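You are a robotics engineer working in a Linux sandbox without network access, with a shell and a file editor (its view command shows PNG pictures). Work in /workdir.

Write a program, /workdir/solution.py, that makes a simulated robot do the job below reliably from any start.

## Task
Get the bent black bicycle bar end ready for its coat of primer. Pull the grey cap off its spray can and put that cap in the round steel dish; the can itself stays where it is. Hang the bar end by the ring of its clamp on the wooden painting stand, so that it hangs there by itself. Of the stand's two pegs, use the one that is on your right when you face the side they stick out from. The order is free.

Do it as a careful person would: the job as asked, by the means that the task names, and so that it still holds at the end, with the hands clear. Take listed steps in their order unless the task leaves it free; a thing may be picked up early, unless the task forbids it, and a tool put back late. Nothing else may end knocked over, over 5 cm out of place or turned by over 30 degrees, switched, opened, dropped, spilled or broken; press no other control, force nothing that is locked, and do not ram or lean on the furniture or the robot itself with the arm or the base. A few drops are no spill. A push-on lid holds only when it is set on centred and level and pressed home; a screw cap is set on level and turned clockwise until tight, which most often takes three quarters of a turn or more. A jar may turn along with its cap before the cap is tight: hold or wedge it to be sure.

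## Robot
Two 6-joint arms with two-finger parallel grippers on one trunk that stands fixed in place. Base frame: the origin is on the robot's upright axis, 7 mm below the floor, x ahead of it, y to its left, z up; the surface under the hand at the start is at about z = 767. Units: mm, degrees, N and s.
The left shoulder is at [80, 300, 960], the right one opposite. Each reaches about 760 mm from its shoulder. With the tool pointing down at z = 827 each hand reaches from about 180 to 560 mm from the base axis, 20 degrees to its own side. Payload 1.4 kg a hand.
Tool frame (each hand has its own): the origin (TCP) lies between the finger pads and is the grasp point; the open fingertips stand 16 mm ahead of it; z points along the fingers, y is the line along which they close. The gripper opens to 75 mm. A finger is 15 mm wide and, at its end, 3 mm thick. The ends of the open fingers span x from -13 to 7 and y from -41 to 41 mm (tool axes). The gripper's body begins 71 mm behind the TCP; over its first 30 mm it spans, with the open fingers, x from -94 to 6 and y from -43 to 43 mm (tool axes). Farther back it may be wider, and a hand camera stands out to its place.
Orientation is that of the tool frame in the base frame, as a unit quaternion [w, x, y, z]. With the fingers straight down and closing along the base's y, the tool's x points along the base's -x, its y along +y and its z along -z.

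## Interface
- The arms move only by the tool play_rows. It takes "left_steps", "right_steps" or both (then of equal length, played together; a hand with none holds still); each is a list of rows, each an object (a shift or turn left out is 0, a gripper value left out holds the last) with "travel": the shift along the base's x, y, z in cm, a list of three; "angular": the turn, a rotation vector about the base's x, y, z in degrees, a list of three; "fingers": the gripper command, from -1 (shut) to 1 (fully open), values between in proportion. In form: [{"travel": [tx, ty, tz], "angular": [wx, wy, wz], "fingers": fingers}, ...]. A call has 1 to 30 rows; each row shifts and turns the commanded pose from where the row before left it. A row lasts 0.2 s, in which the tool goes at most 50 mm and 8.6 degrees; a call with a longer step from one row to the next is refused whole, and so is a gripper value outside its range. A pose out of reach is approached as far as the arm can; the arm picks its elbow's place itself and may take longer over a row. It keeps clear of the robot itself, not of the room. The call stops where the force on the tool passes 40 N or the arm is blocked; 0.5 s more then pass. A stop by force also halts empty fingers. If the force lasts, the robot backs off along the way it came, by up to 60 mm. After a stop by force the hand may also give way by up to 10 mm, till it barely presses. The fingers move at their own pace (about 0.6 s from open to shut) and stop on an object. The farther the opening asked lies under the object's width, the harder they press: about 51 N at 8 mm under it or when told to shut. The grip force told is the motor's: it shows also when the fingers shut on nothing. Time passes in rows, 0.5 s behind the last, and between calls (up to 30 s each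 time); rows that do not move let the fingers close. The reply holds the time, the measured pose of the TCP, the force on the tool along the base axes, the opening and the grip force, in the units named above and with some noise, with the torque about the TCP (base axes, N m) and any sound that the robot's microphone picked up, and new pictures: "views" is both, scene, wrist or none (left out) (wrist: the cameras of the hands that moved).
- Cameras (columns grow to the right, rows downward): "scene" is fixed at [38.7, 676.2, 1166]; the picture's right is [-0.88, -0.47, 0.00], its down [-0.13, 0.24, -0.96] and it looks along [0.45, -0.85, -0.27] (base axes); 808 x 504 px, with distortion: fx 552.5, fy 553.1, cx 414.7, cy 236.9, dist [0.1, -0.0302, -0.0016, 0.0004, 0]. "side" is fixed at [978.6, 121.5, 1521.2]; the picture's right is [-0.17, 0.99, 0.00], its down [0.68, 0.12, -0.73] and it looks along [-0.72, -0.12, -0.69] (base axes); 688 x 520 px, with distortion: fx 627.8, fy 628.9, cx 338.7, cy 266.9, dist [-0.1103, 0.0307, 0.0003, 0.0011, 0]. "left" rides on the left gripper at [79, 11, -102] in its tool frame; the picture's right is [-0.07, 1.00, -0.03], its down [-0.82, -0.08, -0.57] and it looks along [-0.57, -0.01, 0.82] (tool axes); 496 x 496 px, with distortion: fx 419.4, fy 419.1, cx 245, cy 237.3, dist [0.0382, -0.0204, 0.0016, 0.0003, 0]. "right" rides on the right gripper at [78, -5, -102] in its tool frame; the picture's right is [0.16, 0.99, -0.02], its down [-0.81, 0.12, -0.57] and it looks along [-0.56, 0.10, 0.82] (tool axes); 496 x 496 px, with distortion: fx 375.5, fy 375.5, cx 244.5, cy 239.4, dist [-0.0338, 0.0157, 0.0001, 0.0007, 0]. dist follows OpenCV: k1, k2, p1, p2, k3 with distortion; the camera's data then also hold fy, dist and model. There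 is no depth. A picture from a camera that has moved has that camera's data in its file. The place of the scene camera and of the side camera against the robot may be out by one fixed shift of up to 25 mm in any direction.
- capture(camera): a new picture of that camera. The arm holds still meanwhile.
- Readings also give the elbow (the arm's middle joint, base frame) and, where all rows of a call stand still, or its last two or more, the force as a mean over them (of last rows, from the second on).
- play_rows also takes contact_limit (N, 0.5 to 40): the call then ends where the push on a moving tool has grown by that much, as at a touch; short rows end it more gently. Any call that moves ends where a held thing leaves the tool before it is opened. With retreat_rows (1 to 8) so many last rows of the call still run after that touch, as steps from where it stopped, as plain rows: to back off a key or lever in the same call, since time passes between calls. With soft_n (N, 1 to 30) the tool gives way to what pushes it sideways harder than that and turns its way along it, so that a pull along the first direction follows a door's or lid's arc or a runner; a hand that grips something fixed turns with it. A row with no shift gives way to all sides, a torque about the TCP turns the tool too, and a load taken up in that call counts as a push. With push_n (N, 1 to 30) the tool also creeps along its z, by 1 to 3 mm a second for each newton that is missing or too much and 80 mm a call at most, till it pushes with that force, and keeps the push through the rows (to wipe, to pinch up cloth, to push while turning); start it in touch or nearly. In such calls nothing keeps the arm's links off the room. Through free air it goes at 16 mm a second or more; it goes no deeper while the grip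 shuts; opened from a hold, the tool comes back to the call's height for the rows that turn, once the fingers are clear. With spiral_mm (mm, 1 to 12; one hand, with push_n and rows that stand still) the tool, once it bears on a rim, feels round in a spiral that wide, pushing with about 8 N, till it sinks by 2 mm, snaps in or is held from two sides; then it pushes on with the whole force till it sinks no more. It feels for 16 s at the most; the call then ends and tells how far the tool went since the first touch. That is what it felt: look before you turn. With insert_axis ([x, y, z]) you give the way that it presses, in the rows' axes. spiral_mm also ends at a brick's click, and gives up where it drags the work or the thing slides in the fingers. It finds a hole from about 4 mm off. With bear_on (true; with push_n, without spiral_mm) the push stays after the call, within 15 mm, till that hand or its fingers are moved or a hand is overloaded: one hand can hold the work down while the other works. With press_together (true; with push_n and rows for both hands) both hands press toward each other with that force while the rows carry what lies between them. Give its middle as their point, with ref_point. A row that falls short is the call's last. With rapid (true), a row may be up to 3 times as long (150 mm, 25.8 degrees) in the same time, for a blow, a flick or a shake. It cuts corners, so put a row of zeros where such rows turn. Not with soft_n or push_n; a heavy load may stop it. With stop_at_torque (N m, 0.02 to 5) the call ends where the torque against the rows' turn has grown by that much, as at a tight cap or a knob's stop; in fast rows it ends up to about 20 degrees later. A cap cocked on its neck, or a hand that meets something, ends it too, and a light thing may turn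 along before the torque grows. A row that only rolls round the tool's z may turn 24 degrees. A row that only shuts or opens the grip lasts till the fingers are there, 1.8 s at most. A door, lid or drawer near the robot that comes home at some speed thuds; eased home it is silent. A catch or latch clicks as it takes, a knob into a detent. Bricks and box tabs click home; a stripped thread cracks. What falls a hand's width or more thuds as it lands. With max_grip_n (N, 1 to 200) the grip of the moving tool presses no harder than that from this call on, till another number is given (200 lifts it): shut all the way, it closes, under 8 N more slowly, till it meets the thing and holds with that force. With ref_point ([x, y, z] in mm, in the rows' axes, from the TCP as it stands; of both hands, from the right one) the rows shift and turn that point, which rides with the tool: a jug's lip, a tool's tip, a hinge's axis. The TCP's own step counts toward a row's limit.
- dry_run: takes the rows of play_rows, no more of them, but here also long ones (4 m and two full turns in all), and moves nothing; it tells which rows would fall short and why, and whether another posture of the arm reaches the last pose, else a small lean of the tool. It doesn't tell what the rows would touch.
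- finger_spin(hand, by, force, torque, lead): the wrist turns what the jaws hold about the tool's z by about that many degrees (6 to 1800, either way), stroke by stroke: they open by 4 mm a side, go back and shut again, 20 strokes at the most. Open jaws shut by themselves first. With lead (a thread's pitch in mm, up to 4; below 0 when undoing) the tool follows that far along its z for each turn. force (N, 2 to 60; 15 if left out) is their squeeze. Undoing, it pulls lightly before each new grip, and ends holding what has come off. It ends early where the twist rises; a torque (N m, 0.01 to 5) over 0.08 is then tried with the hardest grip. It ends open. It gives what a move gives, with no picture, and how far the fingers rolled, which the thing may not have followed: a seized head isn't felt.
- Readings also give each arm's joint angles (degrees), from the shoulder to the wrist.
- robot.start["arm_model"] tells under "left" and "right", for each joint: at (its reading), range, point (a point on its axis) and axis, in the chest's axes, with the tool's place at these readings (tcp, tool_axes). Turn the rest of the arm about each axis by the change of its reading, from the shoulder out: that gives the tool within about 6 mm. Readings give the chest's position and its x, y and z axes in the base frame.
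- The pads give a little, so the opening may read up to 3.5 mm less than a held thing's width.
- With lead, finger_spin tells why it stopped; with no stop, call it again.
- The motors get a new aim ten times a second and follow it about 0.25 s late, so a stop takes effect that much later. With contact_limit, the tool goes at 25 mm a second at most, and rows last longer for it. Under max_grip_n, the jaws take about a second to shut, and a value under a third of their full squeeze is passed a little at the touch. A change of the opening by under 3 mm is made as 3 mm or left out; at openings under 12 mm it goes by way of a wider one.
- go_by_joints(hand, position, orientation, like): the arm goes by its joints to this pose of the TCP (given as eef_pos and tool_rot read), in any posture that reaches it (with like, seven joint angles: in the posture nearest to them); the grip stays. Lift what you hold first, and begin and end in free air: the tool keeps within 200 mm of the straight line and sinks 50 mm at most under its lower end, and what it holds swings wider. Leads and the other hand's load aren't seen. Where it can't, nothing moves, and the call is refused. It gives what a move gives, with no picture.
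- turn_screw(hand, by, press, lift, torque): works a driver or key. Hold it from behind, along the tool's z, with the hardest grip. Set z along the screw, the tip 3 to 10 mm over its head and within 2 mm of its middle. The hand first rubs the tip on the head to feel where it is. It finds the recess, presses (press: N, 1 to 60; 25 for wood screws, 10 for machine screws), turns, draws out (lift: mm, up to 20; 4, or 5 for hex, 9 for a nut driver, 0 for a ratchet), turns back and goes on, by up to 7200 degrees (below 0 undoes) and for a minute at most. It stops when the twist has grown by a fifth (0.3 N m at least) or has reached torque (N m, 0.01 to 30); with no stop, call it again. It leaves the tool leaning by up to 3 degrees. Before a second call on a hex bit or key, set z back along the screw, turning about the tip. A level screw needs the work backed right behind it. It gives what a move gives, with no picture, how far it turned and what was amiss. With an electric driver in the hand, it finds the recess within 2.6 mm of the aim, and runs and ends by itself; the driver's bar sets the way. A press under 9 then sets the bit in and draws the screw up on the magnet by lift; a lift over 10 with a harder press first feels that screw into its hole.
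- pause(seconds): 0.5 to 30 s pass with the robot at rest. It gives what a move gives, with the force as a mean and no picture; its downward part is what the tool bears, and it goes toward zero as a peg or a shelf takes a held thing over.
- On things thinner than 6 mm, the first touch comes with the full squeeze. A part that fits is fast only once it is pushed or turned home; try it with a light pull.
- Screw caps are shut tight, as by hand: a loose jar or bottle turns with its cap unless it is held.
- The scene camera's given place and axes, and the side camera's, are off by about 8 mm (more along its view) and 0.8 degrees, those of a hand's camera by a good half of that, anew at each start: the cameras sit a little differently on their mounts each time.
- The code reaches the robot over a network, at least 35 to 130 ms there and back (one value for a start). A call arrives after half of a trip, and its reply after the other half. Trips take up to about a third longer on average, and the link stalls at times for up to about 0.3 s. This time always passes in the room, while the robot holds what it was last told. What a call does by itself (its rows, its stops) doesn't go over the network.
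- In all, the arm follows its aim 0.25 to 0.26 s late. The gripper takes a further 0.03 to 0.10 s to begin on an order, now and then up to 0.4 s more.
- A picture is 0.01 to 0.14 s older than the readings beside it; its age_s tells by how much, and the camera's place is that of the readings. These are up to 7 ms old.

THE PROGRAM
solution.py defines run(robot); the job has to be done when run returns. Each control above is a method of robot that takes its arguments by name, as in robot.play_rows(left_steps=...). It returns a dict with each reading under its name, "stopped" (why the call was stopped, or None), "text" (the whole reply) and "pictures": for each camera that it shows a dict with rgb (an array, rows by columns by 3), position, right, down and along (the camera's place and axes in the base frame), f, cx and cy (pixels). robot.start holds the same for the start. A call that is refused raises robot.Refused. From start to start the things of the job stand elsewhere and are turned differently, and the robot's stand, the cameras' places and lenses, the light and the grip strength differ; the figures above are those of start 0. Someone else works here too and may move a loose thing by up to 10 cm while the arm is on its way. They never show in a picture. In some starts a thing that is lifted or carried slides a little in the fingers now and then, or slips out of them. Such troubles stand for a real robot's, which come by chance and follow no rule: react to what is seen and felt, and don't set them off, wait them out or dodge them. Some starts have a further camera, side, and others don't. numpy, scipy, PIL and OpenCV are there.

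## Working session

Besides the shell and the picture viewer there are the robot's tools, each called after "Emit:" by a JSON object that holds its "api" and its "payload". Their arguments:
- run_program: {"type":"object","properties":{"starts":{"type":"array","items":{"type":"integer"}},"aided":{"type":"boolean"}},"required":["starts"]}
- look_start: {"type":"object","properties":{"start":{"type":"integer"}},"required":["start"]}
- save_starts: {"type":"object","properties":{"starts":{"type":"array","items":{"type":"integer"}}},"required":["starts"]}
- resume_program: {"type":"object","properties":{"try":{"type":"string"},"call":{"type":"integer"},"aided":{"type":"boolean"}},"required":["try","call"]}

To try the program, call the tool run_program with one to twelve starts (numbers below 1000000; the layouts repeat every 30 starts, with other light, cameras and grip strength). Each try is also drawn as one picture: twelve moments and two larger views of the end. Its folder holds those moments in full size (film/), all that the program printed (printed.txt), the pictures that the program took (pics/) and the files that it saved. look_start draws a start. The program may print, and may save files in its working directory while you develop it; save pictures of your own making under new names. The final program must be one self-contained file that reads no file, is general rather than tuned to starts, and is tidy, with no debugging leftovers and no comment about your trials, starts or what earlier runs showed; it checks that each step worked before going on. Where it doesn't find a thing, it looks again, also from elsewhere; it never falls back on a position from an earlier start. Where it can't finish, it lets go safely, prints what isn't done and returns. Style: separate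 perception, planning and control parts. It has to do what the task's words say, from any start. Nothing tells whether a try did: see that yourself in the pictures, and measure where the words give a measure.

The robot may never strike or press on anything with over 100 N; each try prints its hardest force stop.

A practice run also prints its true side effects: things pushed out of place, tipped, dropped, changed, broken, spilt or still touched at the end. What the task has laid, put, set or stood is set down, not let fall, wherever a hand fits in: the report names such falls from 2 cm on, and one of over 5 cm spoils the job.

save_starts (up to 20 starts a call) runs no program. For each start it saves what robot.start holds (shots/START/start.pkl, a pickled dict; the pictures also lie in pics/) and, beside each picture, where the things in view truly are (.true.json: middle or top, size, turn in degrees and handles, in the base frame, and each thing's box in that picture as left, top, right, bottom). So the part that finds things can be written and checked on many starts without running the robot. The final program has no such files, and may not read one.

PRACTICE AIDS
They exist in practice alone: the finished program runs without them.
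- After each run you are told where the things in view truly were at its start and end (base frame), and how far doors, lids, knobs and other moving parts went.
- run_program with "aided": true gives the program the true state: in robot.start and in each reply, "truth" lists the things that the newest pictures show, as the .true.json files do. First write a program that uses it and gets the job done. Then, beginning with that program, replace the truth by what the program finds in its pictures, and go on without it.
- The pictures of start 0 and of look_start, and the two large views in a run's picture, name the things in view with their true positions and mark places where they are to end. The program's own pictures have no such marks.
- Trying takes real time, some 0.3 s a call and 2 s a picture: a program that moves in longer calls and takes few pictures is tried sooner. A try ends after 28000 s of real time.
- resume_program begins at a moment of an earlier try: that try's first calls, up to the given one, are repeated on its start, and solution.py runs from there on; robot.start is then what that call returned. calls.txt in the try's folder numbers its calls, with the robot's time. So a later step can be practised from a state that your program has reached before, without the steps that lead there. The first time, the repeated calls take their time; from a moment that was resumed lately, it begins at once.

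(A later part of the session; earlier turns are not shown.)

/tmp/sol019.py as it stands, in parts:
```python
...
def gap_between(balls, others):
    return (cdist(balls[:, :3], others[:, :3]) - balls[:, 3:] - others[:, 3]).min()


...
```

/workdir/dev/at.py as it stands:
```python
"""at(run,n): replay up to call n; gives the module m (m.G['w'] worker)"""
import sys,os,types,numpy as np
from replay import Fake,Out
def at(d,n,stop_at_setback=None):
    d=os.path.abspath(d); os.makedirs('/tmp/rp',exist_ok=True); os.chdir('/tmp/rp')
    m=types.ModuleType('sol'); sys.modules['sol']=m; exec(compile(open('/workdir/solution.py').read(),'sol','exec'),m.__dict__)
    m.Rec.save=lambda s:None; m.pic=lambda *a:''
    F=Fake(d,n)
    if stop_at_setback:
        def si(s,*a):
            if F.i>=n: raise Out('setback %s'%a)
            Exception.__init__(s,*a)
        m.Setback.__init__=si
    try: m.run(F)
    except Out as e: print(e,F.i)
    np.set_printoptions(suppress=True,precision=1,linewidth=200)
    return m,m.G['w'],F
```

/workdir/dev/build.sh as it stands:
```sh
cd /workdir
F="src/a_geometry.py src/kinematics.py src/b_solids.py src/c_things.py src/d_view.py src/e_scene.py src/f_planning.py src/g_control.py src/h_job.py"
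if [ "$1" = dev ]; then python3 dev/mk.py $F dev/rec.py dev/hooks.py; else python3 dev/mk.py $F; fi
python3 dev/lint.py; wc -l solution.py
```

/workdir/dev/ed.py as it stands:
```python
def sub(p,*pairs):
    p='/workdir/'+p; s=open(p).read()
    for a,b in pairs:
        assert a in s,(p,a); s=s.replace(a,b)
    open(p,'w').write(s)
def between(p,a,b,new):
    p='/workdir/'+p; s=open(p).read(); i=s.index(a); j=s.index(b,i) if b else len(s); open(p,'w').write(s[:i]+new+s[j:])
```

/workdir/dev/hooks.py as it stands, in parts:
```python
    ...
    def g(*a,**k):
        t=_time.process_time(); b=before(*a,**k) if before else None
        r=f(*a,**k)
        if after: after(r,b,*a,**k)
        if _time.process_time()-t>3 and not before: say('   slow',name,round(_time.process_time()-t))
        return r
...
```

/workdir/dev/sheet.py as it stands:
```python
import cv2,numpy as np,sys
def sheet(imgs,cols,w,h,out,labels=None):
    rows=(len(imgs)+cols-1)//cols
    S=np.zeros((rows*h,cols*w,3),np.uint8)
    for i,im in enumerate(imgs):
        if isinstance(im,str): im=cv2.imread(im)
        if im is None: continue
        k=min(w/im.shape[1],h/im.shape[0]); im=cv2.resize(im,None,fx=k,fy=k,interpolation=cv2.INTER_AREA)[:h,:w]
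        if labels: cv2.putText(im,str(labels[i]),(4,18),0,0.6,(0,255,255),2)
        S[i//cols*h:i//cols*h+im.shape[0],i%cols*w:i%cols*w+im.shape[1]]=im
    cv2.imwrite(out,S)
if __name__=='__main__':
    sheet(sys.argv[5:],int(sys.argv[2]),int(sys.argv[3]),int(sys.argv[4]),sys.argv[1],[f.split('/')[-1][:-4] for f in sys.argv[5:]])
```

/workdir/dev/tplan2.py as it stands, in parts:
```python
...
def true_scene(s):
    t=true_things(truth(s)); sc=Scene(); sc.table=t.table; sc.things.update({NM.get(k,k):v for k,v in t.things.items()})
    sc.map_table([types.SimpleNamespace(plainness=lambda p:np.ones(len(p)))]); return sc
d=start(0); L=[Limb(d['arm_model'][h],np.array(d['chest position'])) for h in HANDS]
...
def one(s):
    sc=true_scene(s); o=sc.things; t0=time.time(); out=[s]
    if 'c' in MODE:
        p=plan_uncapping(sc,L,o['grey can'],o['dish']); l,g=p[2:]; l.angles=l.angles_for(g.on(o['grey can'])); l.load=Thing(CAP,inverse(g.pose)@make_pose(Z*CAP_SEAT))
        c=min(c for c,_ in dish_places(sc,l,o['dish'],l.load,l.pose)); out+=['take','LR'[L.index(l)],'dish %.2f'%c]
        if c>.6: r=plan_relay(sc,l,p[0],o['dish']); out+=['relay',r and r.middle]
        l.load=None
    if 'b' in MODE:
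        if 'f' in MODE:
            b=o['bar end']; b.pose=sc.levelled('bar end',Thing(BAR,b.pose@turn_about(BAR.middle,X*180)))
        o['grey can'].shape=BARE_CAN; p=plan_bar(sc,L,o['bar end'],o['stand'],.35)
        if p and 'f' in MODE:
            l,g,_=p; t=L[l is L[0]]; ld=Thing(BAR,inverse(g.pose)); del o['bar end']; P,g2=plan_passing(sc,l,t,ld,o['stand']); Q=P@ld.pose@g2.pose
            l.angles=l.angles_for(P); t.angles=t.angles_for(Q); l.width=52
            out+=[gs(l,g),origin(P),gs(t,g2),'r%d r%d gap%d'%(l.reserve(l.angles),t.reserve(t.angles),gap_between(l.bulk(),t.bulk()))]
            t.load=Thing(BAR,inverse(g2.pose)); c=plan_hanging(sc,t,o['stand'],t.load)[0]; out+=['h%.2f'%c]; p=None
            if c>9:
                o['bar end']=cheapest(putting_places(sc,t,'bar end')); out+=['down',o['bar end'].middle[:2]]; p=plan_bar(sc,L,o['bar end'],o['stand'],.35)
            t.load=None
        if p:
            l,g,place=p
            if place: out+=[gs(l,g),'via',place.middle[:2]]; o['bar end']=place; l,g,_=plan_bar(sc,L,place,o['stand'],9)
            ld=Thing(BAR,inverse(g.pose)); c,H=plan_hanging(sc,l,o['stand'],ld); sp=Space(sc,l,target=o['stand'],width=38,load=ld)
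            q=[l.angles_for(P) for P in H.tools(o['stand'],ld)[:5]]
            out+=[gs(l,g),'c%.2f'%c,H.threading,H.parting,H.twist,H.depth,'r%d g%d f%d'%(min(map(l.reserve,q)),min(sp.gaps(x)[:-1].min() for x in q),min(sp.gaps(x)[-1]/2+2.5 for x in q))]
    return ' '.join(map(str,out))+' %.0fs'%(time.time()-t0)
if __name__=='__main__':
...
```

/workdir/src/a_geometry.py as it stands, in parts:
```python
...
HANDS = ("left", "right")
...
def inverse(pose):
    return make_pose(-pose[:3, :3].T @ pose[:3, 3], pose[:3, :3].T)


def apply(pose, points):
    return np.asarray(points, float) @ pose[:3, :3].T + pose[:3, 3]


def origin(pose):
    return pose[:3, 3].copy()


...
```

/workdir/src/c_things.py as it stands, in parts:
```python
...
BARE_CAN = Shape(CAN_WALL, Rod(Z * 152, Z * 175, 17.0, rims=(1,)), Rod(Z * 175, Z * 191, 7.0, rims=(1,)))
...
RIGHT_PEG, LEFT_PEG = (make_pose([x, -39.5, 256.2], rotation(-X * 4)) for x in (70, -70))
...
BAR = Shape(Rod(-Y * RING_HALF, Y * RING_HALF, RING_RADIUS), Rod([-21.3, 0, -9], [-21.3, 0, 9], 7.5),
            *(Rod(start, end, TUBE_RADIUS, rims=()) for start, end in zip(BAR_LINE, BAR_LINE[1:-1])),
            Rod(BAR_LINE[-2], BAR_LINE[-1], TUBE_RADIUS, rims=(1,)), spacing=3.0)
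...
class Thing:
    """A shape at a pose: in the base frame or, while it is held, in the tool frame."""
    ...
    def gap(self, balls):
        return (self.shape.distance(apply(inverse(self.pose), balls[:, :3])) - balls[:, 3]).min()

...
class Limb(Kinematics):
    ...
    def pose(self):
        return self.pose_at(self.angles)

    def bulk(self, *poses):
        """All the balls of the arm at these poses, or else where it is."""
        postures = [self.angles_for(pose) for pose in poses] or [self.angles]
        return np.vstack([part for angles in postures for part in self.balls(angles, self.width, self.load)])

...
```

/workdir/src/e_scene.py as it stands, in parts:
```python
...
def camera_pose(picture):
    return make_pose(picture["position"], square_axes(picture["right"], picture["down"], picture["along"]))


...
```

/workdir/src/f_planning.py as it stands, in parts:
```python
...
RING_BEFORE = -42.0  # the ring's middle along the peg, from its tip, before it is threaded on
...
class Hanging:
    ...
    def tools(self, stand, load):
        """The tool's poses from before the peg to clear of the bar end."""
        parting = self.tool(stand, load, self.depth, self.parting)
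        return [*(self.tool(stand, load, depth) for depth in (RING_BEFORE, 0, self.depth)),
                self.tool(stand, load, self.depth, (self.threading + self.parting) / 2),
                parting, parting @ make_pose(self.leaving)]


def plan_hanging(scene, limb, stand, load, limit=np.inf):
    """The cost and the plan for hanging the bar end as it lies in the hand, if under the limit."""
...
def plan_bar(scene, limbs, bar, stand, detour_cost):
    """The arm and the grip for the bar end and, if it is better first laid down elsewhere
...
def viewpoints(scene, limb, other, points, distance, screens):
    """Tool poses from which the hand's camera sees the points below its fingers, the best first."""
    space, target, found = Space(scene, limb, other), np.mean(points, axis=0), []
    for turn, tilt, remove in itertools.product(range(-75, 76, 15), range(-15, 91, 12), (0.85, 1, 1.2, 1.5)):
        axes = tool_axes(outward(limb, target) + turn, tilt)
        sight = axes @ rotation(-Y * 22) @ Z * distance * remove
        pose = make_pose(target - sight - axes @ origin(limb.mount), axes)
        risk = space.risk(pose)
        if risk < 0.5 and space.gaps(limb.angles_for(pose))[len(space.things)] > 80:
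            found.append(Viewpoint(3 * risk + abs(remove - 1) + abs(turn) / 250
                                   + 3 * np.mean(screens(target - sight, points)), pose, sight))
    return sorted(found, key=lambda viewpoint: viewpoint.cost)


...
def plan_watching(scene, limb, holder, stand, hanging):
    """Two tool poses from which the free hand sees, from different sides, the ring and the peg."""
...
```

View /tmp/s.png

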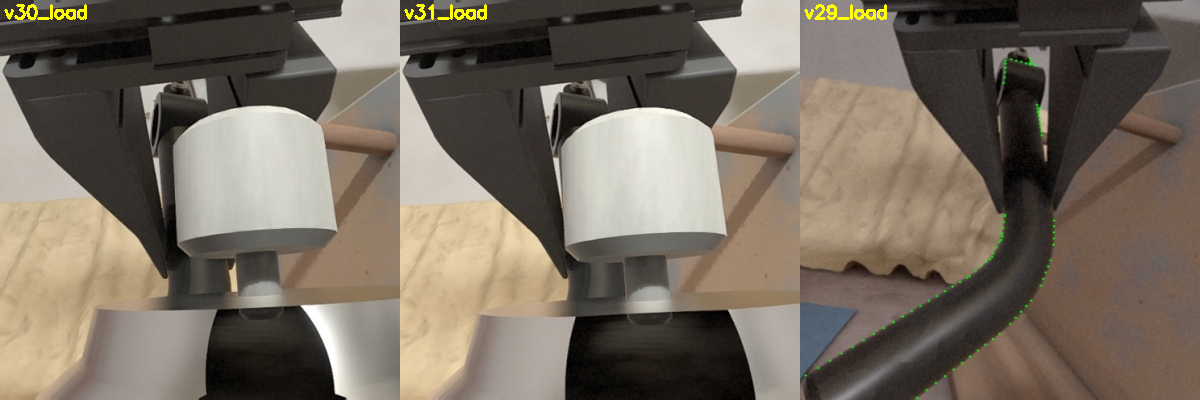

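```bash
cd /workdir/dev && python3 - <<'EOF'
from ed import *
sub('dev/tplan2.py',('''    return ' '.join(map(str,out))''','''            k=list(o).index('grey can'); del o['bar end']; l.load=ld; l.width=21; t=L[l is L[0]]; W=plan_watching(sc,t,l,o['stand'],H); B=l.bulk(*H.tools(o['stand'],ld))
            out+=['can%d'%o['grey can'].gap(B),'W',W and [(apply(inverse(o['stand'].pose@RIGHT_PEG)@p,origin(t.mount)).astype(int).tolist(),int(gap_between(B,t.bulk(p)))) for p in W]]; l.load=None; l.width=75
    return ' '.join(map(str,out))'''),('''def gs(''','''for h,l in zip(HANDS,L): l.mount=inverse(l.pose)@camera_pose(d['pictures'][h])
def gs('''))
EOF
timeout 570 python3 tplan2.py b | sed 's/, /,/g'
```

```text
0 L x74 z6 l-16 t13 c0.24 30 10 0 45 r19 g27 f21 can27 W [([212,268,-61],65),([284,204,9],39)] 1s
1 R x74 z4 l0 t28 c0.61 30 30 0 34 r13 g26 f23 can26 W [([21,-252,29],55),([-97,-224,-68],72)] 3s
2 L x139 z6 l0 t14 via [455. 105.] R x141 z8 l16 t13 c0.44 80 30 0 54 r22 g31 f57 can31 W [([-31,-243,-70],68),([30,-252,-20],65)] 10s
3 L x138 z8 l-16 t13 c0.22 20 10 0 45 r14 g26 f52 can26 W [([226,263,13],83),([329,9,142],47)] 1s
4 L x74 z5 l-16 t0 c1.22 40 40 8 34 r10 g19 f31 can9 W [([183,288,-59],103),([256,222,85],69)] 6s
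5 L x139 z6 l0 t28 c0.34 60 30 0 54 r20 g35 f61 can35 W [([213,267,-61],62),([219,269,13],58)] 1s
6 L x139 z6 l0 t14 via [455. 105.] R x141 z7 l16 t0 c0.69 80 40 0 54 r16 g19 f35 can19 W [([-32,-243,-70],68),([29,-253,-20],65)] 10s
7 L x139 z6 l0 t14 via [485. 105.] R x141 z7 l16 t0 c0.78 80 30 0 54 r9 g16 f35 can16 W [([61,-246,-20],50),([0,-245,-70],66)] 12s
8 L x139 z6 l0 t28 c0.25 60 20 0 54 r19 g48 f57 can48 W None 1s
9 L x48 z5 l-16 t13 c0.37 10 10 0 34 r12 g44 f30 can60 W [([286,185,82],55),([221,261,-61],76)] 2s
10 L x48 z4 l0 t14 via [425. 105.] R x74 z6 l-16 t27 c0.48 80 30 0 45 r16 g35 f18 can35 W [([199,-314,-27],70),([-45,-240,-69],66)] 10s
11 L x48 z4 l-16 t0 c0.26 0 0 0 45 r27 g28 f19 can23 W [([204,274,-60],74),([273,203,84],45)] 1s
12 L x138 z8 l-16 t27 c0.40 20 20 8 45 r17 g33 f70 can27 W [([187,197,-50],69),([335,89,76],55)] 1s
13 L x139 z6 l0 t14 via [485. 135.] R x141 z7 l16 t0 c0.28 50 30 0 54 r30 g43 f42 can43 W [([87,-238,-19],53),([25,-243,-70],65)] 8s
14 L x138 z8 l-16 t27 c0.44 20 20 8 45 r13 g39 f70 can35 W [([192,192,-50],66),([338,80,75],65)] 2s
15 L x139 z6 l0 t28 via [ 485. -105.] R x141 z8 l16 t13 c0.53 80 30 0 45 r13 g31 f63 can33 W [([-4,-245,-70],66),([55,-238,-69],54)] 11s
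16 L x48 z4 l0 t14 c0.94 10 10 8 45 r10 g9 f14 can9 W [([244,240,-63],38),([251,241,11],36)] 5s
17 L x139 z6 l0 t14 via [485. 135.] R x74 z4 l0 t40 c0.59 70 30 0 45 r14 g26 f15 can26 W [([223,-293,49],63),([-23,-244,-70],67)] 10s
18 L x74 z6 l-16 t13 c0.27 20 10 0 45 r15 g35 f21 can35 W [([279,194,83],37),([212,268,-61],70)] 1s
19 L x48 z4 l-16 t-12 c0.64 30 20 8 34 r35 g26 f29 can26 W [([358,-42,-8],31),([316,141,-70],59)] 2s
20 L x138 z8 l-16 t13 c0.44 0 0 8 34 r13 g44 f59 can54 W [([323,125,-71],58),([261,-125,47],49)] 1s
21 L x139 z6 l0 t14 via [425. 165.] R x139 z6 l0 t28 c0.83 80 50 0 54 r14 g21 f73 can21 W [([48,-287,-83],69),([-20,-244,-70],67)] 10s
22 L x139 z6 l0 t28 via [ 485. -105.] R x139 z6 l0 t14 c0.32 10 10 0 45 r25 g20 f43 can20 W [([208,-209,41],68),([70,-234,-69],55)] 6s
23 L x48 z5 l-16 t13 c0.44 10 10 0 34 r10 g28 f30 can28 W [([295,172,82],48),([239,252,12],68)] 2s
24 L x48 z4 l0 t14 via [365. 105.] L x138 z8 l-16 t27 c0.61 0 0 8 45 r16 g26 f71 can25 W [([268,71,-58],48),([250,-151,45],75)] 6s
25 L x139 z6 l0 t14 c0.30 30 30 0 45 r21 g38 f63 can34 W [([326,31,144],47),([206,278,14],72)] 0s
26 L x139 z6 l0 t14 via [425. 105.] R x139 z6 l0 t14 c0.58 30 20 8 54 r12 g22 f55 can21 W [([-91,-226,-68],72),([28,-252,29],68)] 4s
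27 L x48 z4 l0 t28 c0.67 20 20 8 45 r11 g15 f15 can15 W [([294,125,150],39),([194,286,14],60)] 3s
28 L x74 z5 l-16 t0 c0.83 30 10 0 45 r12 g9 f19 can9 W [([270,212,-65],50),([208,277,14],72)] 6s
29 L x48 z4 l-16 t0 c0.61 0 0 0 34 r15 g14 f30 can14 W [([299,184,7],54),([231,253,-62],73)] 6s
```

```bash
cd /workdir/dev && cat > /tmp/t4.py <<'EOF'
import sys; sys.path.insert(0,'/workdir/dev')
from tplan2 import *
import f_planning as P
s=8; sc=true_scene(s); o=sc.things; o['grey can'].shape=BARE_CAN; l,g,_=plan_bar(sc,L,o['bar end'],o['stand'],.35)
ld=Thing(BAR,inverse(g.pose)); c,H=plan_hanging(sc,l,o['stand'],ld); del o['bar end']; l.load=ld; l.width=21; t=L[l is L[0]]
peg=o['stand'].pose@RIGHT_PEG; print(origin(peg),peg[:3,1],o['grey can'].middle)
points = apply(peg, np.outer([RING_BEFORE - 10, RING_BEFORE + 10, -15, 0, 20], Y))
B=l.bulk(*H.tools(o['stand'],ld))
for mg in (0,10,20):
  for D in (240,360):
    f=viewpoints(sc,t,B+[0,0,0,mg],points,D,lambda e,p:0); print(mg,D,len(f),[(round(v.cost,2),apply(inverse(peg)@v.pose,origin(t.mount)).astype(int).tolist()) for v in f[:4]])
EOF
python3 /tmp/t4.py; grep -h "^PLAN [0-9]" ../runs/*start128/log.txt
```

```text
[ 628.   70. 1026.] [ 0. -1. -0.] [398. 203. 911.]
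0 240 3 [(np.float64(1.13), [213, 267, -61]), (np.float64(1.18), [278, 202, -65]), (np.float64(1.31), [171, 210, -49])]
0 360 22 [(np.float64(0.35), [343, 246, 10]), (np.float64(0.42), [399, 149, 3]), (np.float64(0.43), [334, 246, -79]), (np.float64(0.47), [389, 151, -85])]
10 240 3 [(np.float64(1.14), [213, 267, -61]), (np.float64(1.76), [171, 210, -49]), (np.float64(1.87), [278, 202, -65])]
10 360 20 [(np.float64(0.36), [343, 246, 10]), (np.float64(0.44), [334, 246, -79]), (np.float64(0.51), [525, 45, 107]), (np.float64(0.57), [499, 190, 4])]
20 240 1 [(np.float64(1.18), [213, 267, -61])]
20 360 19 [(np.float64(0.39), [343, 246, 10]), (np.float64(0.45), [334, 246, -79]), (np.float64(0.51), [525, 45, 107]), (np.float64(0.57), [499, 190, 4])]
PLAN 10 10 0 45 [array([281.9, 191.1,  85.5]), array([280.6, 200.4, -63.9])]
PLAN 10 10 0 45 [array([281.2, 192.7,  84.1]), array([279.4, 201.6, -65.3])]
```

```bash
cd /workdir/dev && python3 - <<'EOF'
from ed import *
sub('src/f_planning.py',('''    for turn, tilt, remove in itertools.product(range(-75, 76, 15), range(-15, 91, 12), (0.85, 1, 1.2, 1.5)):
''','''    removes = (0.85, 1, 1.2, 1.45, 1.7, 2)
    for turn, tilt, remove in itertools.product(range(-75, 76, 15), range(-15, 91, 12), removes):
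'''))
EOF
timeout 570 python3 tplan2.py b 8 5 9 16 24 19 | sed 's/, /,/g'; cd ..; sh dev/build.sh dev
```

```text
8 L x139 z6 l0 t28 c0.25 60 20 0 54 r19 g48 f57 can48 W [([206,257,-59],58),([435,157,103],74)] 1s
5 L x139 z6 l0 t28 c0.34 60 30 0 54 r20 g35 f61 can35 W [([435,157,103],65),([212,259,13],52)] 1s
9 L x48 z5 l-16 t13 c0.37 10 10 0 34 r12 g44 f30 can60 W [([276,179,80],46),([213,252,-59],65)] 2s
16 L x48 z4 l0 t14 c0.94 10 10 8 45 r10 g9 f14 can9 W [([364,-119,152],57),([284,276,13],83)] 6s
24 L x48 z4 l0 t14 via [365. 105.] L x138 z8 l-16 t27 c0.61 0 0 8 45 r16 g26 f71 can25 W [([268,71,-58],48),([250,-151,45],75)] 6s
19 L x48 z4 l-16 t-12 c0.64 30 20 8 34 r35 g26 f29 can26 W [([453,-173,-19],98),([305,136,-67],50)] 3s
2313 solution.py
```

Emit:
{"api": "run_program", "payload": {"starts": [234,239,188,196,207,200,181,201]}}

```text
start 234: the program ran to its end; ended at 502 s after 176 calls; force stops 0; side effects: none; picture: runs/024_start234/film.png
truly, at the start (base frame, mm): grey primer spray can middle [584.0, -66.0, 838.0], turned 104.0 degrees; grey primer can cap middle [584.0, -66.0, 929.0], turned 104.0 degrees; steel parts dish middle [595.0, -229.0, 772.0], turned -120.0 degrees; right bar end middle [394.0, 205.0, 765.0], turned -135.0 degrees; right dowel top [707.0, 97.0, 1011.0], turned -117.0 degrees; pinch bolt middle [478.0, 249.0, 771.0], turned -135.0 degrees; gloss blue spray can middle [370.0, 383.0, 838.0], turned -46.0 degrees; gloss blue can cap middle [370.0, 383.0, 929.0], turned -46.0 degrees; blue rag middle [588.0, 411.0, 751.0], its own corners [[482.0, 408.0, 751.0], [590.0, 305.0, 751.0], [693.0, 413.0, 751.0], [586.0, 516.0, 751.0]], 100% lying open; gloss red spray can middle [268.0, 466.0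, 838.0], turned -40.0 degrees; gloss red can cap middle [268.0, 466.0, 929.0], turned -40.0 degrees; painting stand middle [738.0, 160.0, 895.0], turned -117.0 degrees; hex key middle [727.0, -405.0, 753.0], turned -26.0 degrees; bar of polishing compound middle [805.0, -352.0, 763.0], turned -45.0 degrees
truly, at the end (base frame, mm): grey primer spray can middle [584.0, -66.0, 838.0], turned 104.0 degrees; grey primer can cap middle [602.0, -229.0, 788.0], turned 73.0 degrees; steel parts dish middle [595.0, -229.0, 772.0], turned -120.0 degrees; right bar end middle [687.0, 110.0, 931.0], turned 123.0 degrees; right dowel top [707.0, 97.0, 1011.0], turned -117.0 degrees; gloss blue can cap middle [370.0, 383.0, 929.0], turned -46.0 degrees; gloss red can cap middle [268.0, 466.0, 929.0], turned -40.0 degrees; gloss blue spray can middle [370.0, 383.0, 838.0], turned -46.0 degrees; gloss red spray can middle [268.0, 466.0, 838.0], turned -40.0 degrees; blue rag middle [588.0, 411.0, 751.0], its own corners [[482.0, 408.0, 751.0], [590.0, 305.0, 751.0], [693.0, 413.0, 751.0], [586.0, 516.0, 751.0]], 100% lying open; grey primer spray nozzle middle [584.0, -66.0, 935.0], slid to -0.0 (shut 0.0, open 3.0)
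truly, parts that move: grey primer spray nozzle slides from 0 (shut) to 3 (open) mm: -0 at the start, -0 to -0 on the way, -0 at the end
The job is done.

start 239: the program ran to its end; ended at 412 s after 145 calls; force stops 0; side effects: none; picture: runs/024_start239/film.png
truly, at the start (base frame, mm): grey primer spray can middle [447.0, 31.0, 853.0], turned 166.0 degrees; grey primer can cap middle [447.0, 31.0, 944.0], turned 166.0 degrees; steel parts dish middle [374.0, -156.0, 788.0], turned -78.0 degrees; right bar end middle [497.0, 299.0, 780.0], turned -180.0 degrees; right dowel top [681.0, -8.0, 1026.0], turned -154.0 degrees; bar of polishing compound middle [458.0, -424.0, 778.0], turned -89.0 degrees; hex key middle [402.0, -426.0, 768.0], turned -113.0 degrees; pinch bolt middle [587.0, 271.0, 786.0], turned -180.0 degrees; gloss blue spray can middle [572.0, 450.0, 853.0], turned -126.0 degrees; gloss blue can cap middle [572.0, 450.0, 944.0], turned -126.0 degrees; gloss red spray can middle [568.0, 542.0, 853.0], turned -52.0 degrees; sanding block middle [455.0, -590.0, 781.0], turned -72.0 degrees; polishing mop middle [674.0, -192.0, 789.0], turned -35.0 degrees; blue rag middle [778.0, 321.0, 766.0], its own corners [[693.0, 385.0, 766.0], [714.0, 237.0, 766.0], [861.0, 258.0, 766.0], [841.0, 405.0, 766.0]], 100% lying open
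truly, at the end (base frame, mm): grey primer spray can middle [447.0, 31.0, 853.0], turned 166.0 degrees; grey primer can cap middle [376.0, -155.0, 803.0], turned 149.0 degrees; steel parts dish middle [374.0, -156.0, 788.0], turned -78.0 degrees; right bar end middle [672.0, 14.0, 946.0], turned 95.0 degrees; right dowel top [681.0, -8.0, 1026.0], turned -154.0 degrees; hex key middle [402.0, -426.0, 768.0], turned -113.0 degrees; gloss blue can cap middle [572.0, 450.0, 944.0], turned -126.0 degrees; bar of polishing compound middle [458.0, -424.0, 778.0], turned -89.0 degrees; gloss blue spray can middle [572.0, 450.0, 853.0], turned -126.0 degrees; grey primer spray nozzle middle [447.0, 31.0, 951.0], slid to -0.0 (shut 0.0, open 3.0); sanding block middle [455.0, -590.0, 781.0], turned -72.0 degrees; gloss red spray can middle [568.0, 542.0, 853.0], turned -52.0 degrees
truly, parts that move: grey primer spray nozzle slides from 0 (shut) to 3 (open) mm: -0 at the start, -0 to -0 on the way, -0 at the end; table vice screw turns from -634 (shut) to 2336 (open) degrees: 0 at the start, 0 to 0 on the way, 0 at the end; table vice jaw slides from -7 (shut) to 26 (open) mm: 0 at the start, 0 to 0 on the way, 0 at the end; drill table slides from 0 (shut) to 200 (open) mm: -0 at the start, -0 to -0 on the way, -0 at the end
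The job is done.

start 188: the program ran to its end; ended at 721 s after 229 calls; force stops 0; side effects: none; picture: runs/024_start188/film.png
truly, at the start (base frame, mm): grey primer spray can middle [398.0, 203.0, 857.0], turned -171.0 degrees; grey primer can cap middle [398.0, 203.0, 949.0], turned -171.0 degrees; steel parts dish middle [451.0, -131.0, 791.0], turned -172.0 degrees; right bar end middle [486.0, 324.0, 784.0], turned 177.0 degrees; right dowel top [646.0, 35.0, 1030.0], turned -153.0 degrees; pinch bolt middle [574.0, 291.0, 791.0], turned 177.0 degrees; bar of polishing compound middle [445.0, -392.0, 782.0], turned -88.0 degrees; hex key middle [348.0, -363.0, 772.0], turned -68.0 degrees; gloss blue spray can middle [550.0, 468.0, 857.0], turned -49.0 degrees; gloss blue can cap middle [550.0, 468.0, 949.0], turned -49.0 degrees; polishing mop middle [588.0, -276.0, 793.0], turned -128.0 degrees; sanding block middle [498.0, -531.0, 785.0], turned -60.0 degrees; blue rag middle [753.0, 348.0, 771.0], its own corners [[667.0, 411.0, 771.0], [690.0, 263.0, 771.0], [837.0, 286.0, 771.0], [816.0, 432.0, 771.0]], 100% lying open; gloss red spray can middle [551.0, 585.0, 857.0], turned -121.0 degrees; painting stand middle [708.0, 68.0, 915.0], turned -153.0 degrees; masking tape middle [434.0, -736.0, 783.0], turned -90.0 degrees
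truly, at the end (base frame, mm): grey primer spray can middle [398.0, 203.0, 857.0], turned -171.0 degrees; grey primer can cap middle [398.0, 203.0, 949.0], turned -171.0 degrees; steel parts dish middle [451.0, -131.0, 791.0], turned -172.0 degrees; right bar end middle [638.0, 56.0, 950.0], turned 70.0 degrees; right dowel top [646.0, 35.0, 1030.0], turned -153.0 degrees; hex key middle [348.0, -363.0, 772.0], turned -68.0 degrees; gloss blue can cap middle [550.0, 468.0, 949.0], turned -49.0 degrees; bar of polishing compound middle [445.0, -392.0, 782.0], turned -88.0 degrees; gloss blue spray can middle [550.0, 468.0, 857.0], turned -49.0 degrees; sanding block middle [498.0, -531.0, 785.0], turned -60.0 degrees; gloss red spray can middle [551.0, 585.0, 857.0], turned -121.0 degrees; polishing mop middle [588.0, -276.0, 793.0], turned -128.0 degrees
truly, parts that move: table vice screw turns from -634 (shut) to 2336 (open) degrees: 0 at the start, 0 to 0 on the way, 0 at the end; drill table slides from 0 (shut) to 200 (open) mm: -0 at the start, -0 to -0 on the way, -0 at the end
Setback in putting the grey cap in the dish: the grey can does not show where it was.
Setback in putting the grey cap in the dish: the grey can does not show where it was.
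Setback in putting the grey cap in the dish: the grey can does not show where it was.
Setback in putting the grey cap in the dish: the grey can does not show where it was.
Setback in putting the grey cap in the dish: the grey can does not show where it was.
Setback in putting the grey cap in the dish: the grey can does not show where it was.
Not done: putting the grey cap in the dish.

start 196: the program ran to its end; ended at 449 s after 157 calls; force stops 0; side effects: none; picture: runs/024_start196/film.png
truly, at the start (base frame, mm): grey primer spray can middle [413.0, 15.0, 847.0], turned -27.0 degrees; grey primer can cap middle [413.0, 15.0, 938.0], turned -27.0 degrees; steel parts dish middle [344.0, -147.0, 782.0], turned -124.0 degrees; right bar end middle [477.0, 224.0, 774.0], turned -176.0 degrees; right dowel top [634.0, -48.0, 1020.0], turned -152.0 degrees; gloss blue spray can middle [529.0, 368.0, 847.0], turned -83.0 degrees; gloss blue can cap middle [529.0, 368.0, 938.0], turned -83.0 degrees; polishing mop middle [518.0, -308.0, 783.0], turned -81.0 degrees; bar of polishing compound middle [427.0, -461.0, 772.0], turned -89.0 degrees; hex key middle [321.0, -457.0, 762.0], turned 92.0 degrees; pinch bolt middle [569.0, 202.0, 780.0], turned -176.0 degrees; gloss red spray can middle [546.0, 492.0, 847.0], turned -53.0 degrees; gloss red can cap middle [546.0, 492.0, 938.0], turned -53.0 degrees; sanding block middle [496.0, -629.0, 775.0], turned -29.0 degrees; blue rag middle [739.0, 263.0, 760.0], its own corners [[654.0, 327.0, 760.0], [675.0, 179.0, 760.0], [823.0, 200.0, 760.0], [802.0, 347.0, 760.0]], 100% lying open; painting stand middle [696.0, -16.0, 905.0], turned -152.0 degrees
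truly, at the end (base frame, mm): grey primer spray can middle [413.0, 16.0, 847.0], turned -27.0 degrees; grey primer can cap middle [349.0, -143.0, 797.0], turned -13.0 degrees; steel parts dish middle [344.0, -147.0, 782.0], turned -124.0 degrees; right bar end middle [616.0, -17.0, 941.0], turned 106.0 degrees; right dowel top [634.0, -48.0, 1020.0], turned -152.0 degrees; gloss blue can cap middle [529.0, 368.0, 938.0], turned -83.0 degrees; hex key middle [321.0, -457.0, 762.0], turned 92.0 degrees; gloss red can cap middle [546.0, 492.0, 938.0], turned -53.0 degrees; gloss blue spray can middle [529.0, 368.0, 847.0], turned -83.0 degrees; bar of polishing compound middle [427.0, -461.0, 772.0], turned -89.0 degrees; gloss red spray can middle [546.0, 492.0, 847.0], turned -53.0 degrees; polishing mop middle [518.0, -308.0, 783.0], turned -81.0 degrees; grey primer spray nozzle middle [413.0, 16.0, 945.0], slid to -0.0 (shut 0.0, open 3.0); sanding block middle [496.0, -629.0, 775.0], turned -29.0 degrees
truly, parts that move: grey primer spray nozzle slides from 0 (shut) to 3 (open) mm: -0 at the start, -0 to -0 on the way, -0 at the end; table vice screw turns from -634 (shut) to 2336 (open) degrees: 0 at the start, 0 to 0 on the way, 0 at the end; table vice jaw slides from -7 (shut) to 26 (open) mm: 0 at the start, 0 to 0 on the way, 0 at the end
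The job is done.

start 207: the program ran to its end; ended at 407 s after 145 calls; force stops 0; side effects: none; picture: runs/024_start207/film.png
truly, at the start (base frame, mm): grey primer spray can middle [452.0, 30.0, 845.0], turned 34.0 degrees; grey primer can cap middle [452.0, 30.0, 936.0], turned 34.0 degrees; steel parts dish middle [387.0, -105.0, 777.0], turned 70.0 degrees; right bar end middle [521.0, 194.0, 772.0], turned 170.0 degrees; right dowel top [650.0, -93.0, 1018.0], turned -168.0 degrees; gloss blue spray can middle [599.0, 348.0, 845.0], turned -150.0 degrees; hex key middle [321.0, -444.0, 760.0], turned -104.0 degrees; gloss blue can cap middle [599.0, 348.0, 936.0], turned -150.0 degrees; bar of polishing compound middle [407.0, -489.0, 770.0], turned -96.0 degrees; polishing mop middle [587.0, -310.0, 780.0], turned -55.0 degrees; gloss red spray can middle [603.0, 450.0, 845.0], turned -151.0 degrees; gloss red can cap middle [603.0, 450.0, 936.0], turned -151.0 degrees; pinch bolt middle [605.0, 151.0, 778.0], turned 170.0 degrees; sanding block middle [430.0, -656.0, 772.0], turned -123.0 degrees; painting stand middle [718.0, -78.0, 902.0], turned -168.0 degrees; blue rag middle [788.0, 202.0, 758.0], its own corners [[711.0, 274.0, 758.0], [715.0, 125.0, 758.0], [864.0, 130.0, 758.0], [860.0, 278.0, 758.0]], 100% lying open
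truly, at the end (base frame, mm): grey primer spray can middle [452.0, 30.0, 845.0], turned 34.0 degrees; grey primer can cap middle [388.0, -101.0, 793.0], turned 9.0 degrees; steel parts dish middle [387.0, -105.0, 777.0], turned 70.0 degrees; right bar end middle [642.0, -60.0, 938.0], turned 85.0 degrees; right dowel top [650.0, -93.0, 1018.0], turned -168.0 degrees; hex key middle [321.0, -444.0, 760.0], turned -104.0 degrees; bar of polishing compound middle [407.0, -489.0, 770.0], turned -96.0 degrees; gloss blue can cap middle [599.0, 348.0, 936.0], turned -150.0 degrees; gloss red can cap middle [603.0, 450.0, 936.0], turned -151.0 degrees; gloss blue spray can middle [599.0, 348.0, 845.0], turned -150.0 degrees; gloss red spray can middle [603.0, 450.0, 845.0], turned -151.0 degrees; grey primer spray nozzle middle [452.0, 30.0, 942.0], slid to -0.0 (shut 0.0, open 3.0); polishing mop middle [587.0, -310.0, 780.0], turned -55.0 degrees; sanding block middle [430.0, -656.0, 772.0], turned -123.0 degrees
truly, parts that move: grey primer spray nozzle slides from 0 (shut) to 3 (open) mm: -0 at the start, -0 to -0 on the way, -0 at the end; table vice screw turns from -634 (shut) to 2336 (open) degrees: 0 at the start, 0 to 0 on the way, 0 at the end; drill table slides from 0 (shut) to 200 (open) mm: -0 at the start, -0 to -0 on the way, -0 at the end
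The job is done.

start 200: the program ran to its end; ended at 508 s after 169 calls; force stops 0; side effects: none; picture: runs/024_start200/film.png
truly, at the start (base frame, mm): grey primer spray can middle [463.0, -134.0, 842.0], turned -68.0 degrees; grey primer can cap middle [463.0, -134.0, 933.0], turned -68.0 degrees; steel parts dish middle [601.0, -170.0, 775.0], turned -151.0 degrees; right bar end middle [402.0, 194.0, 769.0], turned -148.0 degrees; right dowel top [710.0, 59.0, 1015.0], turned -125.0 degrees; pinch bolt middle [494.0, 218.0, 775.0], turned -148.0 degrees; gloss blue spray can middle [374.0, 358.0, 842.0], turned -50.0 degrees; gloss blue can cap middle [374.0, 358.0, 933.0], turned -50.0 degrees; blue rag middle [618.0, 379.0, 755.0], its own corners [[512.0, 381.0, 755.0], [616.0, 274.0, 755.0], [723.0, 378.0, 755.0], [620.0, 484.0, 755.0]], 100% lying open; gloss red spray can middle [319.0, 442.0, 842.0], turned -52.0 degrees; gloss red can cap middle [319.0, 442.0, 933.0], turned -52.0 degrees; painting stand middle [749.0, 117.0, 899.0], turned -125.0 degrees; hex key middle [692.0, -446.0, 757.0], turned -62.0 degrees; bar of polishing compound middle [785.0, -387.0, 767.0], turned -49.0 degrees
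truly, at the end (base frame, mm): grey primer spray can middle [463.0, -134.0, 842.0], turned -68.0 degrees; grey primer can cap middle [609.0, -166.0, 791.0], turned -61.0 degrees; steel parts dish middle [601.0, -170.0, 775.0], turned -151.0 degrees; right bar end middle [693.0, 73.0, 935.0], turned 120.0 degrees; right dowel top [710.0, 59.0, 1015.0], turned -125.0 degrees; gloss red can cap middle [319.0, 442.0, 933.0], turned -52.0 degrees; gloss blue can cap middle [374.0, 358.0, 933.0], turned -50.0 degrees; gloss red spray can middle [319.0, 442.0, 842.0], turned -52.0 degrees; gloss blue spray can middle [374.0, 358.0, 842.0], turned -50.0 degrees; grey primer spray nozzle middle [463.0, -134.0, 940.0], slid to -0.0 (shut 0.0, open 3.0)
truly, parts that move: grey primer spray nozzle slides from 0 (shut) to 3 (open) mm: -0 at the start, -0 to -0 on the way, -0 at the end
The job is done.

start 181: the program ran to its end; ended at 508 s after 166 calls; force stops 0; side effects: none; picture: runs/024_start181/film.png
truly, at the start (base frame, mm): grey primer spray can middle [461.0, -39.0, 840.0], turned -65.0 degrees; grey primer can cap middle [461.0, -39.0, 931.0], turned -65.0 degrees; steel parts dish middle [586.0, -158.0, 774.0], turned -36.0 degrees; right bar end middle [386.0, 188.0, 766.0], turned -135.0 degrees; right dowel top [698.0, 54.0, 1012.0], turned -116.0 degrees; gloss blue spray can middle [345.0, 335.0, 840.0], turned -50.0 degrees; gloss blue can cap middle [345.0, 335.0, 931.0], turned -50.0 degrees; pinch bolt middle [470.0, 232.0, 773.0], turned -135.0 degrees; gloss red spray can middle [254.0, 415.0, 840.0], turned -105.0 degrees; gloss red can cap middle [254.0, 415.0, 931.0], turned -105.0 degrees; blue rag middle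 [568.0, 377.0, 753.0], its own corners [[462.0, 371.0, 753.0], [573.0, 272.0, 753.0], [672.0, 383.0, 753.0], [562.0, 482.0, 753.0]], 100% lying open; painting stand middle [729.0, 117.0, 897.0], turned -116.0 degrees; polishing mop middle [754.0, -124.0, 775.0], turned -15.0 degrees; bar of polishing compound middle [804.0, -393.0, 765.0], turned -41.0 degrees; hex key middle [772.0, -478.0, 755.0], turned -46.0 degrees
truly, at the end (base frame, mm): grey primer spray can middle [461.0, -39.0, 840.0], turned -65.0 degrees; grey primer can cap middle [590.0, -158.0, 790.0], turned -128.0 degrees; steel parts dish middle [586.0, -158.0, 774.0], turned -36.0 degrees; right bar end middle [674.0, 69.0, 933.0], turned 107.0 degrees; right dowel top [698.0, 54.0, 1012.0], turned -116.0 degrees; gloss red can cap middle [254.0, 415.0, 931.0], turned -105.0 degrees; gloss blue can cap middle [345.0, 335.0, 931.0], turned -50.0 degrees; gloss red spray can middle [254.0, 415.0, 840.0], turned -105.0 degrees; gloss blue spray can middle [345.0, 335.0, 840.0], turned -50.0 degrees; grey primer spray nozzle middle [461.0, -39.0, 937.0], slid to -0.0 (shut 0.0, open 3.0); blue rag middle [568.0, 377.0, 753.0], its own corners [[462.0, 371.0, 753.0], [573.0, 272.0, 753.0], [672.0, 383.0, 753.0], [562.0, 482.0, 753.0]], 100% lying open
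truly, parts that move: grey primer spray nozzle slides from 0 (shut) to 3 (open) mm: -0 at the start, -0 to -0 on the way, -0 at the end
The job is done.

start 201: the program ran to its end; ended at 505 s after 182 calls; force stops 0; side effects: none; picture: runs/024_start201/film.png
truly, at the start (base frame, mm): grey primer spray can middle [436.0, -75.0, 845.0], turned -175.0 degrees; grey primer can cap middle [436.0, -75.0, 937.0], turned -175.0 degrees; steel parts dish middle [369.0, -339.0, 778.0], turned -67.0 degrees; right bar end middle [505.0, 185.0, 772.0], turned 178.0 degrees; right dowel top [618.0, -120.0, 1018.0], turned -164.0 degrees; polishing mop middle [507.0, -310.0, 781.0], turned -118.0 degrees; gloss blue spray can middle [602.0, 325.0, 845.0], turned -135.0 degrees; gloss blue can cap middle [602.0, 325.0, 937.0], turned -135.0 degrees; bar of polishing compound middle [349.0, -517.0, 770.0], turned -100.0 degrees; gloss red spray can middle [611.0, 438.0, 845.0], turned -98.0 degrees; hex key middle [261.0, -461.0, 760.0], turned -81.0 degrees; gloss red can cap middle [611.0, 438.0, 937.0], turned -98.0 degrees; pinch bolt middle [594.0, 154.0, 778.0], turned 178.0 degrees; painting stand middle [685.0, -101.0, 903.0], turned -164.0 degrees; sanding block middle [337.0, -681.0, 773.0], turned -110.0 degrees; blue rag middle [775.0, 173.0, 759.0], its own corners [[700.0, 249.0, 759.0], [699.0, 100.0, 759.0], [848.0, 99.0, 759.0], [850.0, 246.0, 759.0]], 100% lying open
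truly, at the end (base frame, mm): grey primer spray can middle [437.0, -75.0, 845.0], turned -175.0 degrees; grey primer can cap middle [369.0, -340.0, 794.0], turned 128.0 degrees; steel parts dish middle [369.0, -339.0, 778.0], turned -67.0 degrees; right bar end middle [620.0, -123.0, 936.0], turned 62.0 degrees; right dowel top [618.0, -120.0, 1018.0], turned -164.0 degrees; hex key middle [261.0, -461.0, 760.0], turned -81.0 degrees; bar of polishing compound middle [349.0, -517.0, 770.0], turned -100.0 degrees; gloss blue can cap middle [602.0, 325.0, 937.0], turned -135.0 degrees; grey primer spray nozzle middle [437.0, -75.0, 943.0], slid to -0.0 (shut 0.0, open 3.0); gloss red can cap middle [611.0, 438.0, 937.0], turned -98.0 degrees; polishing mop middle [507.0, -310.0, 781.0], turned -118.0 degrees; gloss blue spray can middle [602.0, 325.0, 845.0], turned -135.0 degrees; gloss red spray can middle [611.0, 438.0, 845.0], turned -98.0 degrees; pinch bolt middle [625.0, -153.0, 1026.0], turned 62.0 degrees; sanding block middle [337.0, -681.0, 773.0], turned -110.0 degrees
truly, parts that move: table vice screw turns from -634 (shut) to 2336 (open) degrees: 0 at the start, 0 to 0 on the way, 0 at the end; grey primer spray nozzle slides from 0 (shut) to 3 (open) mm: -0 at the start, -0 to -0 on the way, -0 at the end
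The job is done.
```

```bash
cd /workdir/dev; python3 sm.py 024_start2 024_start181 024_start196 | cut -c1-260; sed -n '/CAL/,$p' ../runs/024_start188/log.txt | head -22 | cut -c1-160
```

```text
200 | hold l | #75 pop@11.0 
   #82 load 0.71/0.67 [10.3 -0.3 2.9] [1.1 10.9 -1. ] z0.4 v26 | bar l x138 [-16  27] | H 10 10 8 45 | R2[0 -40   2] | R2[-3 -20  -1] | R2[-1 -20  -1] | R2[0 -2  1] | R2[2 47 -1] | END #169 192
201 | hold l | #62 pop@14.0 | bar l x140 [0 14] via [425 165] | bar r x140 [0 28] 
   #131 load 0.66/0.53 [3.9 -2.5 7.4] [1.8 2.3 -0. ] z8.5 v33 
   #136 load 0.77/0.57 [4.6 -0. 8.3] [-0. 5.7 0.3] z7.5 v34 | H 80 50 0 54 | R2[-2 -43  -2] | R2[1 -22  -1] | R2[0 -2  0] | R2[-3 55  1] 
   #179 see l bar end True 0.79/0.97 [625. -150.7 1006.4] d [4.3 -19.4 -5. ] tilt 88.8 v53 | END #182 97
207 | hold l | #58 pop@12.5 
   #67 load 0.51/0.60 [-0. 0. -0.] [0. -0. 0.] z5.3 v17 | bar l x48 [0 14] | H 10 10 8 34 | R2[-4 -40  -1] | R2[-1 -20  -1] | R2[1 -2  1] | R2[0 34  0] | END #145 76
234 | hold l | #64 pop@14.0 | bar l x74 [0 14] via [425  45] | bar l x138 [-16  27] | H 0 0 8 45 | R2[-1 -38   1] | R2[-1 -20   1] | R2[1 -2  1] | R2[-3 45  0] | END #176 77
239 | hold l | #58 pop@9.5 | bar l x48 [-16   0] | H 0 0 0 45 | R2[-3 -41  -3] | R2[-1 -20   1] | R2[0 -2  1] | R1[0 45  0] | END #145 78
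181 | hold l | #75 pop@9.5 | bar r x74 [0 28] | H 30 30 8 34 | R2[-5 -40  -1] | R2[0 -19   1] | R2[0 -1  0] | R2[-2 34  1] | END #166 212
196 | hold l | #62 pop@17.0 
   #69 load 0.79/0.63 [1.2 0.1 -1.7] [-0.6 6.3 0.5] z4.4 v16 | bar l x48 [0 0] | H 0 0 8 34 | R2[-6 -40   2] | R2[0 -20   1] | R2[0 -1  1] | R2[-1 35  2] | END #157 83
CAL table 767.8 [  0.2  -0.3  -0.2  -3.3  -0.6  -0.9 -15.4   2.3  -1. ] [-0.1 -0.3 -0.  -0.7 -0.6  5.4 -3.5 -5.2 -1.1] 
   red  553,586 blue 551,469 grey 397,205 bar  553,293 stan 708,67 dish 449,-132
   slow survey 56
#28 see l grey can True 0.73/0.71 [395.4 204.1 767.7] d [-0.8 -0.6 -0.1] tilt 0.4 v11 
PLAN cap holder right [(101, 84.0), (-75, 45.1)]
   settle r 2 [-1.1  0.1 -1.4]
#34 see r grey can True 0.79/0.83 [395.8 206.2 773.8] d [-0.5  0.9  6. ] tilt 0.5 v12 
   settle r 1 [-0.4 -0.6  0.3]
#36 see r grey can True 0.81/0.77 [394.5 207.  773.7] d [-0.8  0.6 -0.1] tilt 0.6 v13 
   settle r 2 [-0.4  0.8 -0. ]
   move r [-0.9 -1.1 -0.3]
#40 CLOSE r 65.6 [394.9 205.1 893.1]
   settle l 1 [-0.2 -1.1  0.3]
#43 see l grey can False 0.23/0.24 [394.5 207.  773.7] d [0. 0. 0.] tilt 0.6 v14 
#43 SETBACK the grey can does not show where it was
#50 see l grey can True 0.74/0.71 [395.8 204.3 767.8] d [ 1.5 -1.4 -5.9] tilt 0.4 v15 
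PLAN cap holder right [(101, 84.0), (-75, 45.1)]
   settle r 1 [-0.9 -0.2 -0. ]
#55 see r grey can True 0.82/0.80 [396.2 205.4 773.4] d [-0.3  0.1  5.6] tilt 0.4 v16 
   settle r 1 [ 0.1 -0.7 -0.1]
#57 see r grey can True 0.80/0.78 [394.4 206.8 773.7] d [-1.5  1.2  0.3] tilt 0.5 v17 
   settle r 6 [-0.4 -0.5 -1.3]
```

```bash
cd /workdir/dev && python3 sheet.py /tmp/s.png 3 400 400 ../runs/024_start188/v14_* ../runs/024_start188/v13_* ../runs/024_start207/v17_*; grep -h "see . grey can" ../runs/02[234]*/log.txt | grep -v confirm | awk '{print $7}' | tr '/' ' ' | awk '{print $2, $1}' | sort -n | uniq | head -30 | tr '\n' ';'; grep -h "PLAN cap" ../runs/02[234]*/log.txt | sort | uniq -c | sort -k6 | cut -c5-70 | tr -s ' ' | tr '\n' ';'
```

```text
0.24 0.23;0.26 0.15;0.26 0.17;0.26 0.20;0.27 0.20;0.27 0.23;0.28 0.75;0.31 0.71;0.31 0.82;0.32 0.78;0.33 0.74;0.33 0.76;0.34 0.75;0.35 0.70;0.35 0.78;0.35 0.85;0.36 0.76;0.38 0.75;0.39 0.71;0.39 0.75;0.40 0.70;0.40 0.82;0.42 0.69;0.42 0.74;0.43 0.71;0.43 0.77;0.43 0.82;0.44 0.73;0.44 0.76;0.44 0.81; 1 PLAN cap holder left [(-100, 78.0), (78, 45.5)]; 1 PLAN cap holder left [(-65, 84.0), (55, 35.3)]; 1 PLAN cap holder left [(-65, 84.0), (56, 35.3)]; 2 PLAN cap holder left [(-75, 84.0), (47, 25.1)]; 1 PLAN cap holder left [(-76, 84.0), (44, 45.1)]; 1 PLAN cap holder left [(-76, 84.0), (44, 45.2)]; 1 PLAN cap holder left [(-80, 84.0), (41, 34.8)]; 2 PLAN cap holder left [(-80, 84.0), (41, 35.0)]; 1 PLAN cap holder left [(-80, 90.0), (40, 44.9)]; 2 PLAN cap holder left [(-80, 90.0), (40, 45.0)]; 1 PLAN cap holder left [(-82, 84.0), (39, 35.3)]; 2 PLAN cap holder left [(-82, 90.0), (33, 34.9)]; 1 PLAN cap holder left [(-84, 84.0), (43, 35.4)]; 1 PLAN cap holder left [(-84, 90.0), (32, 35.0)]; 1 PLAN cap holder left [(-92, 90.0), (23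, 35.3)]; 1 PLAN cap holder left [(-92, 90.0), (23, 35.4)]; 1 PLAN cap holder left [(-99, 84.0), (85, 15.9)]; 1 PLAN cap holder right [(101, 84.0), (-75, 44.9)]; 2 PLAN cap holder right [(101, 84.0), (-75, 45.1)]; 1 PLAN cap holder right [(101, 84.0), (-76, 44.9)]; 1 PLAN cap holder right [(56, 90.0), (-60, 45.4)]; 1 PLAN cap holder right [(56, 90.0), (-60, 45.6)]; 1 PLAN cap holder right [(7, 90.0), (-74, 24.7)]; 1 PLAN cap holder right [(93, 90.0), (-20, 44.6)];
```

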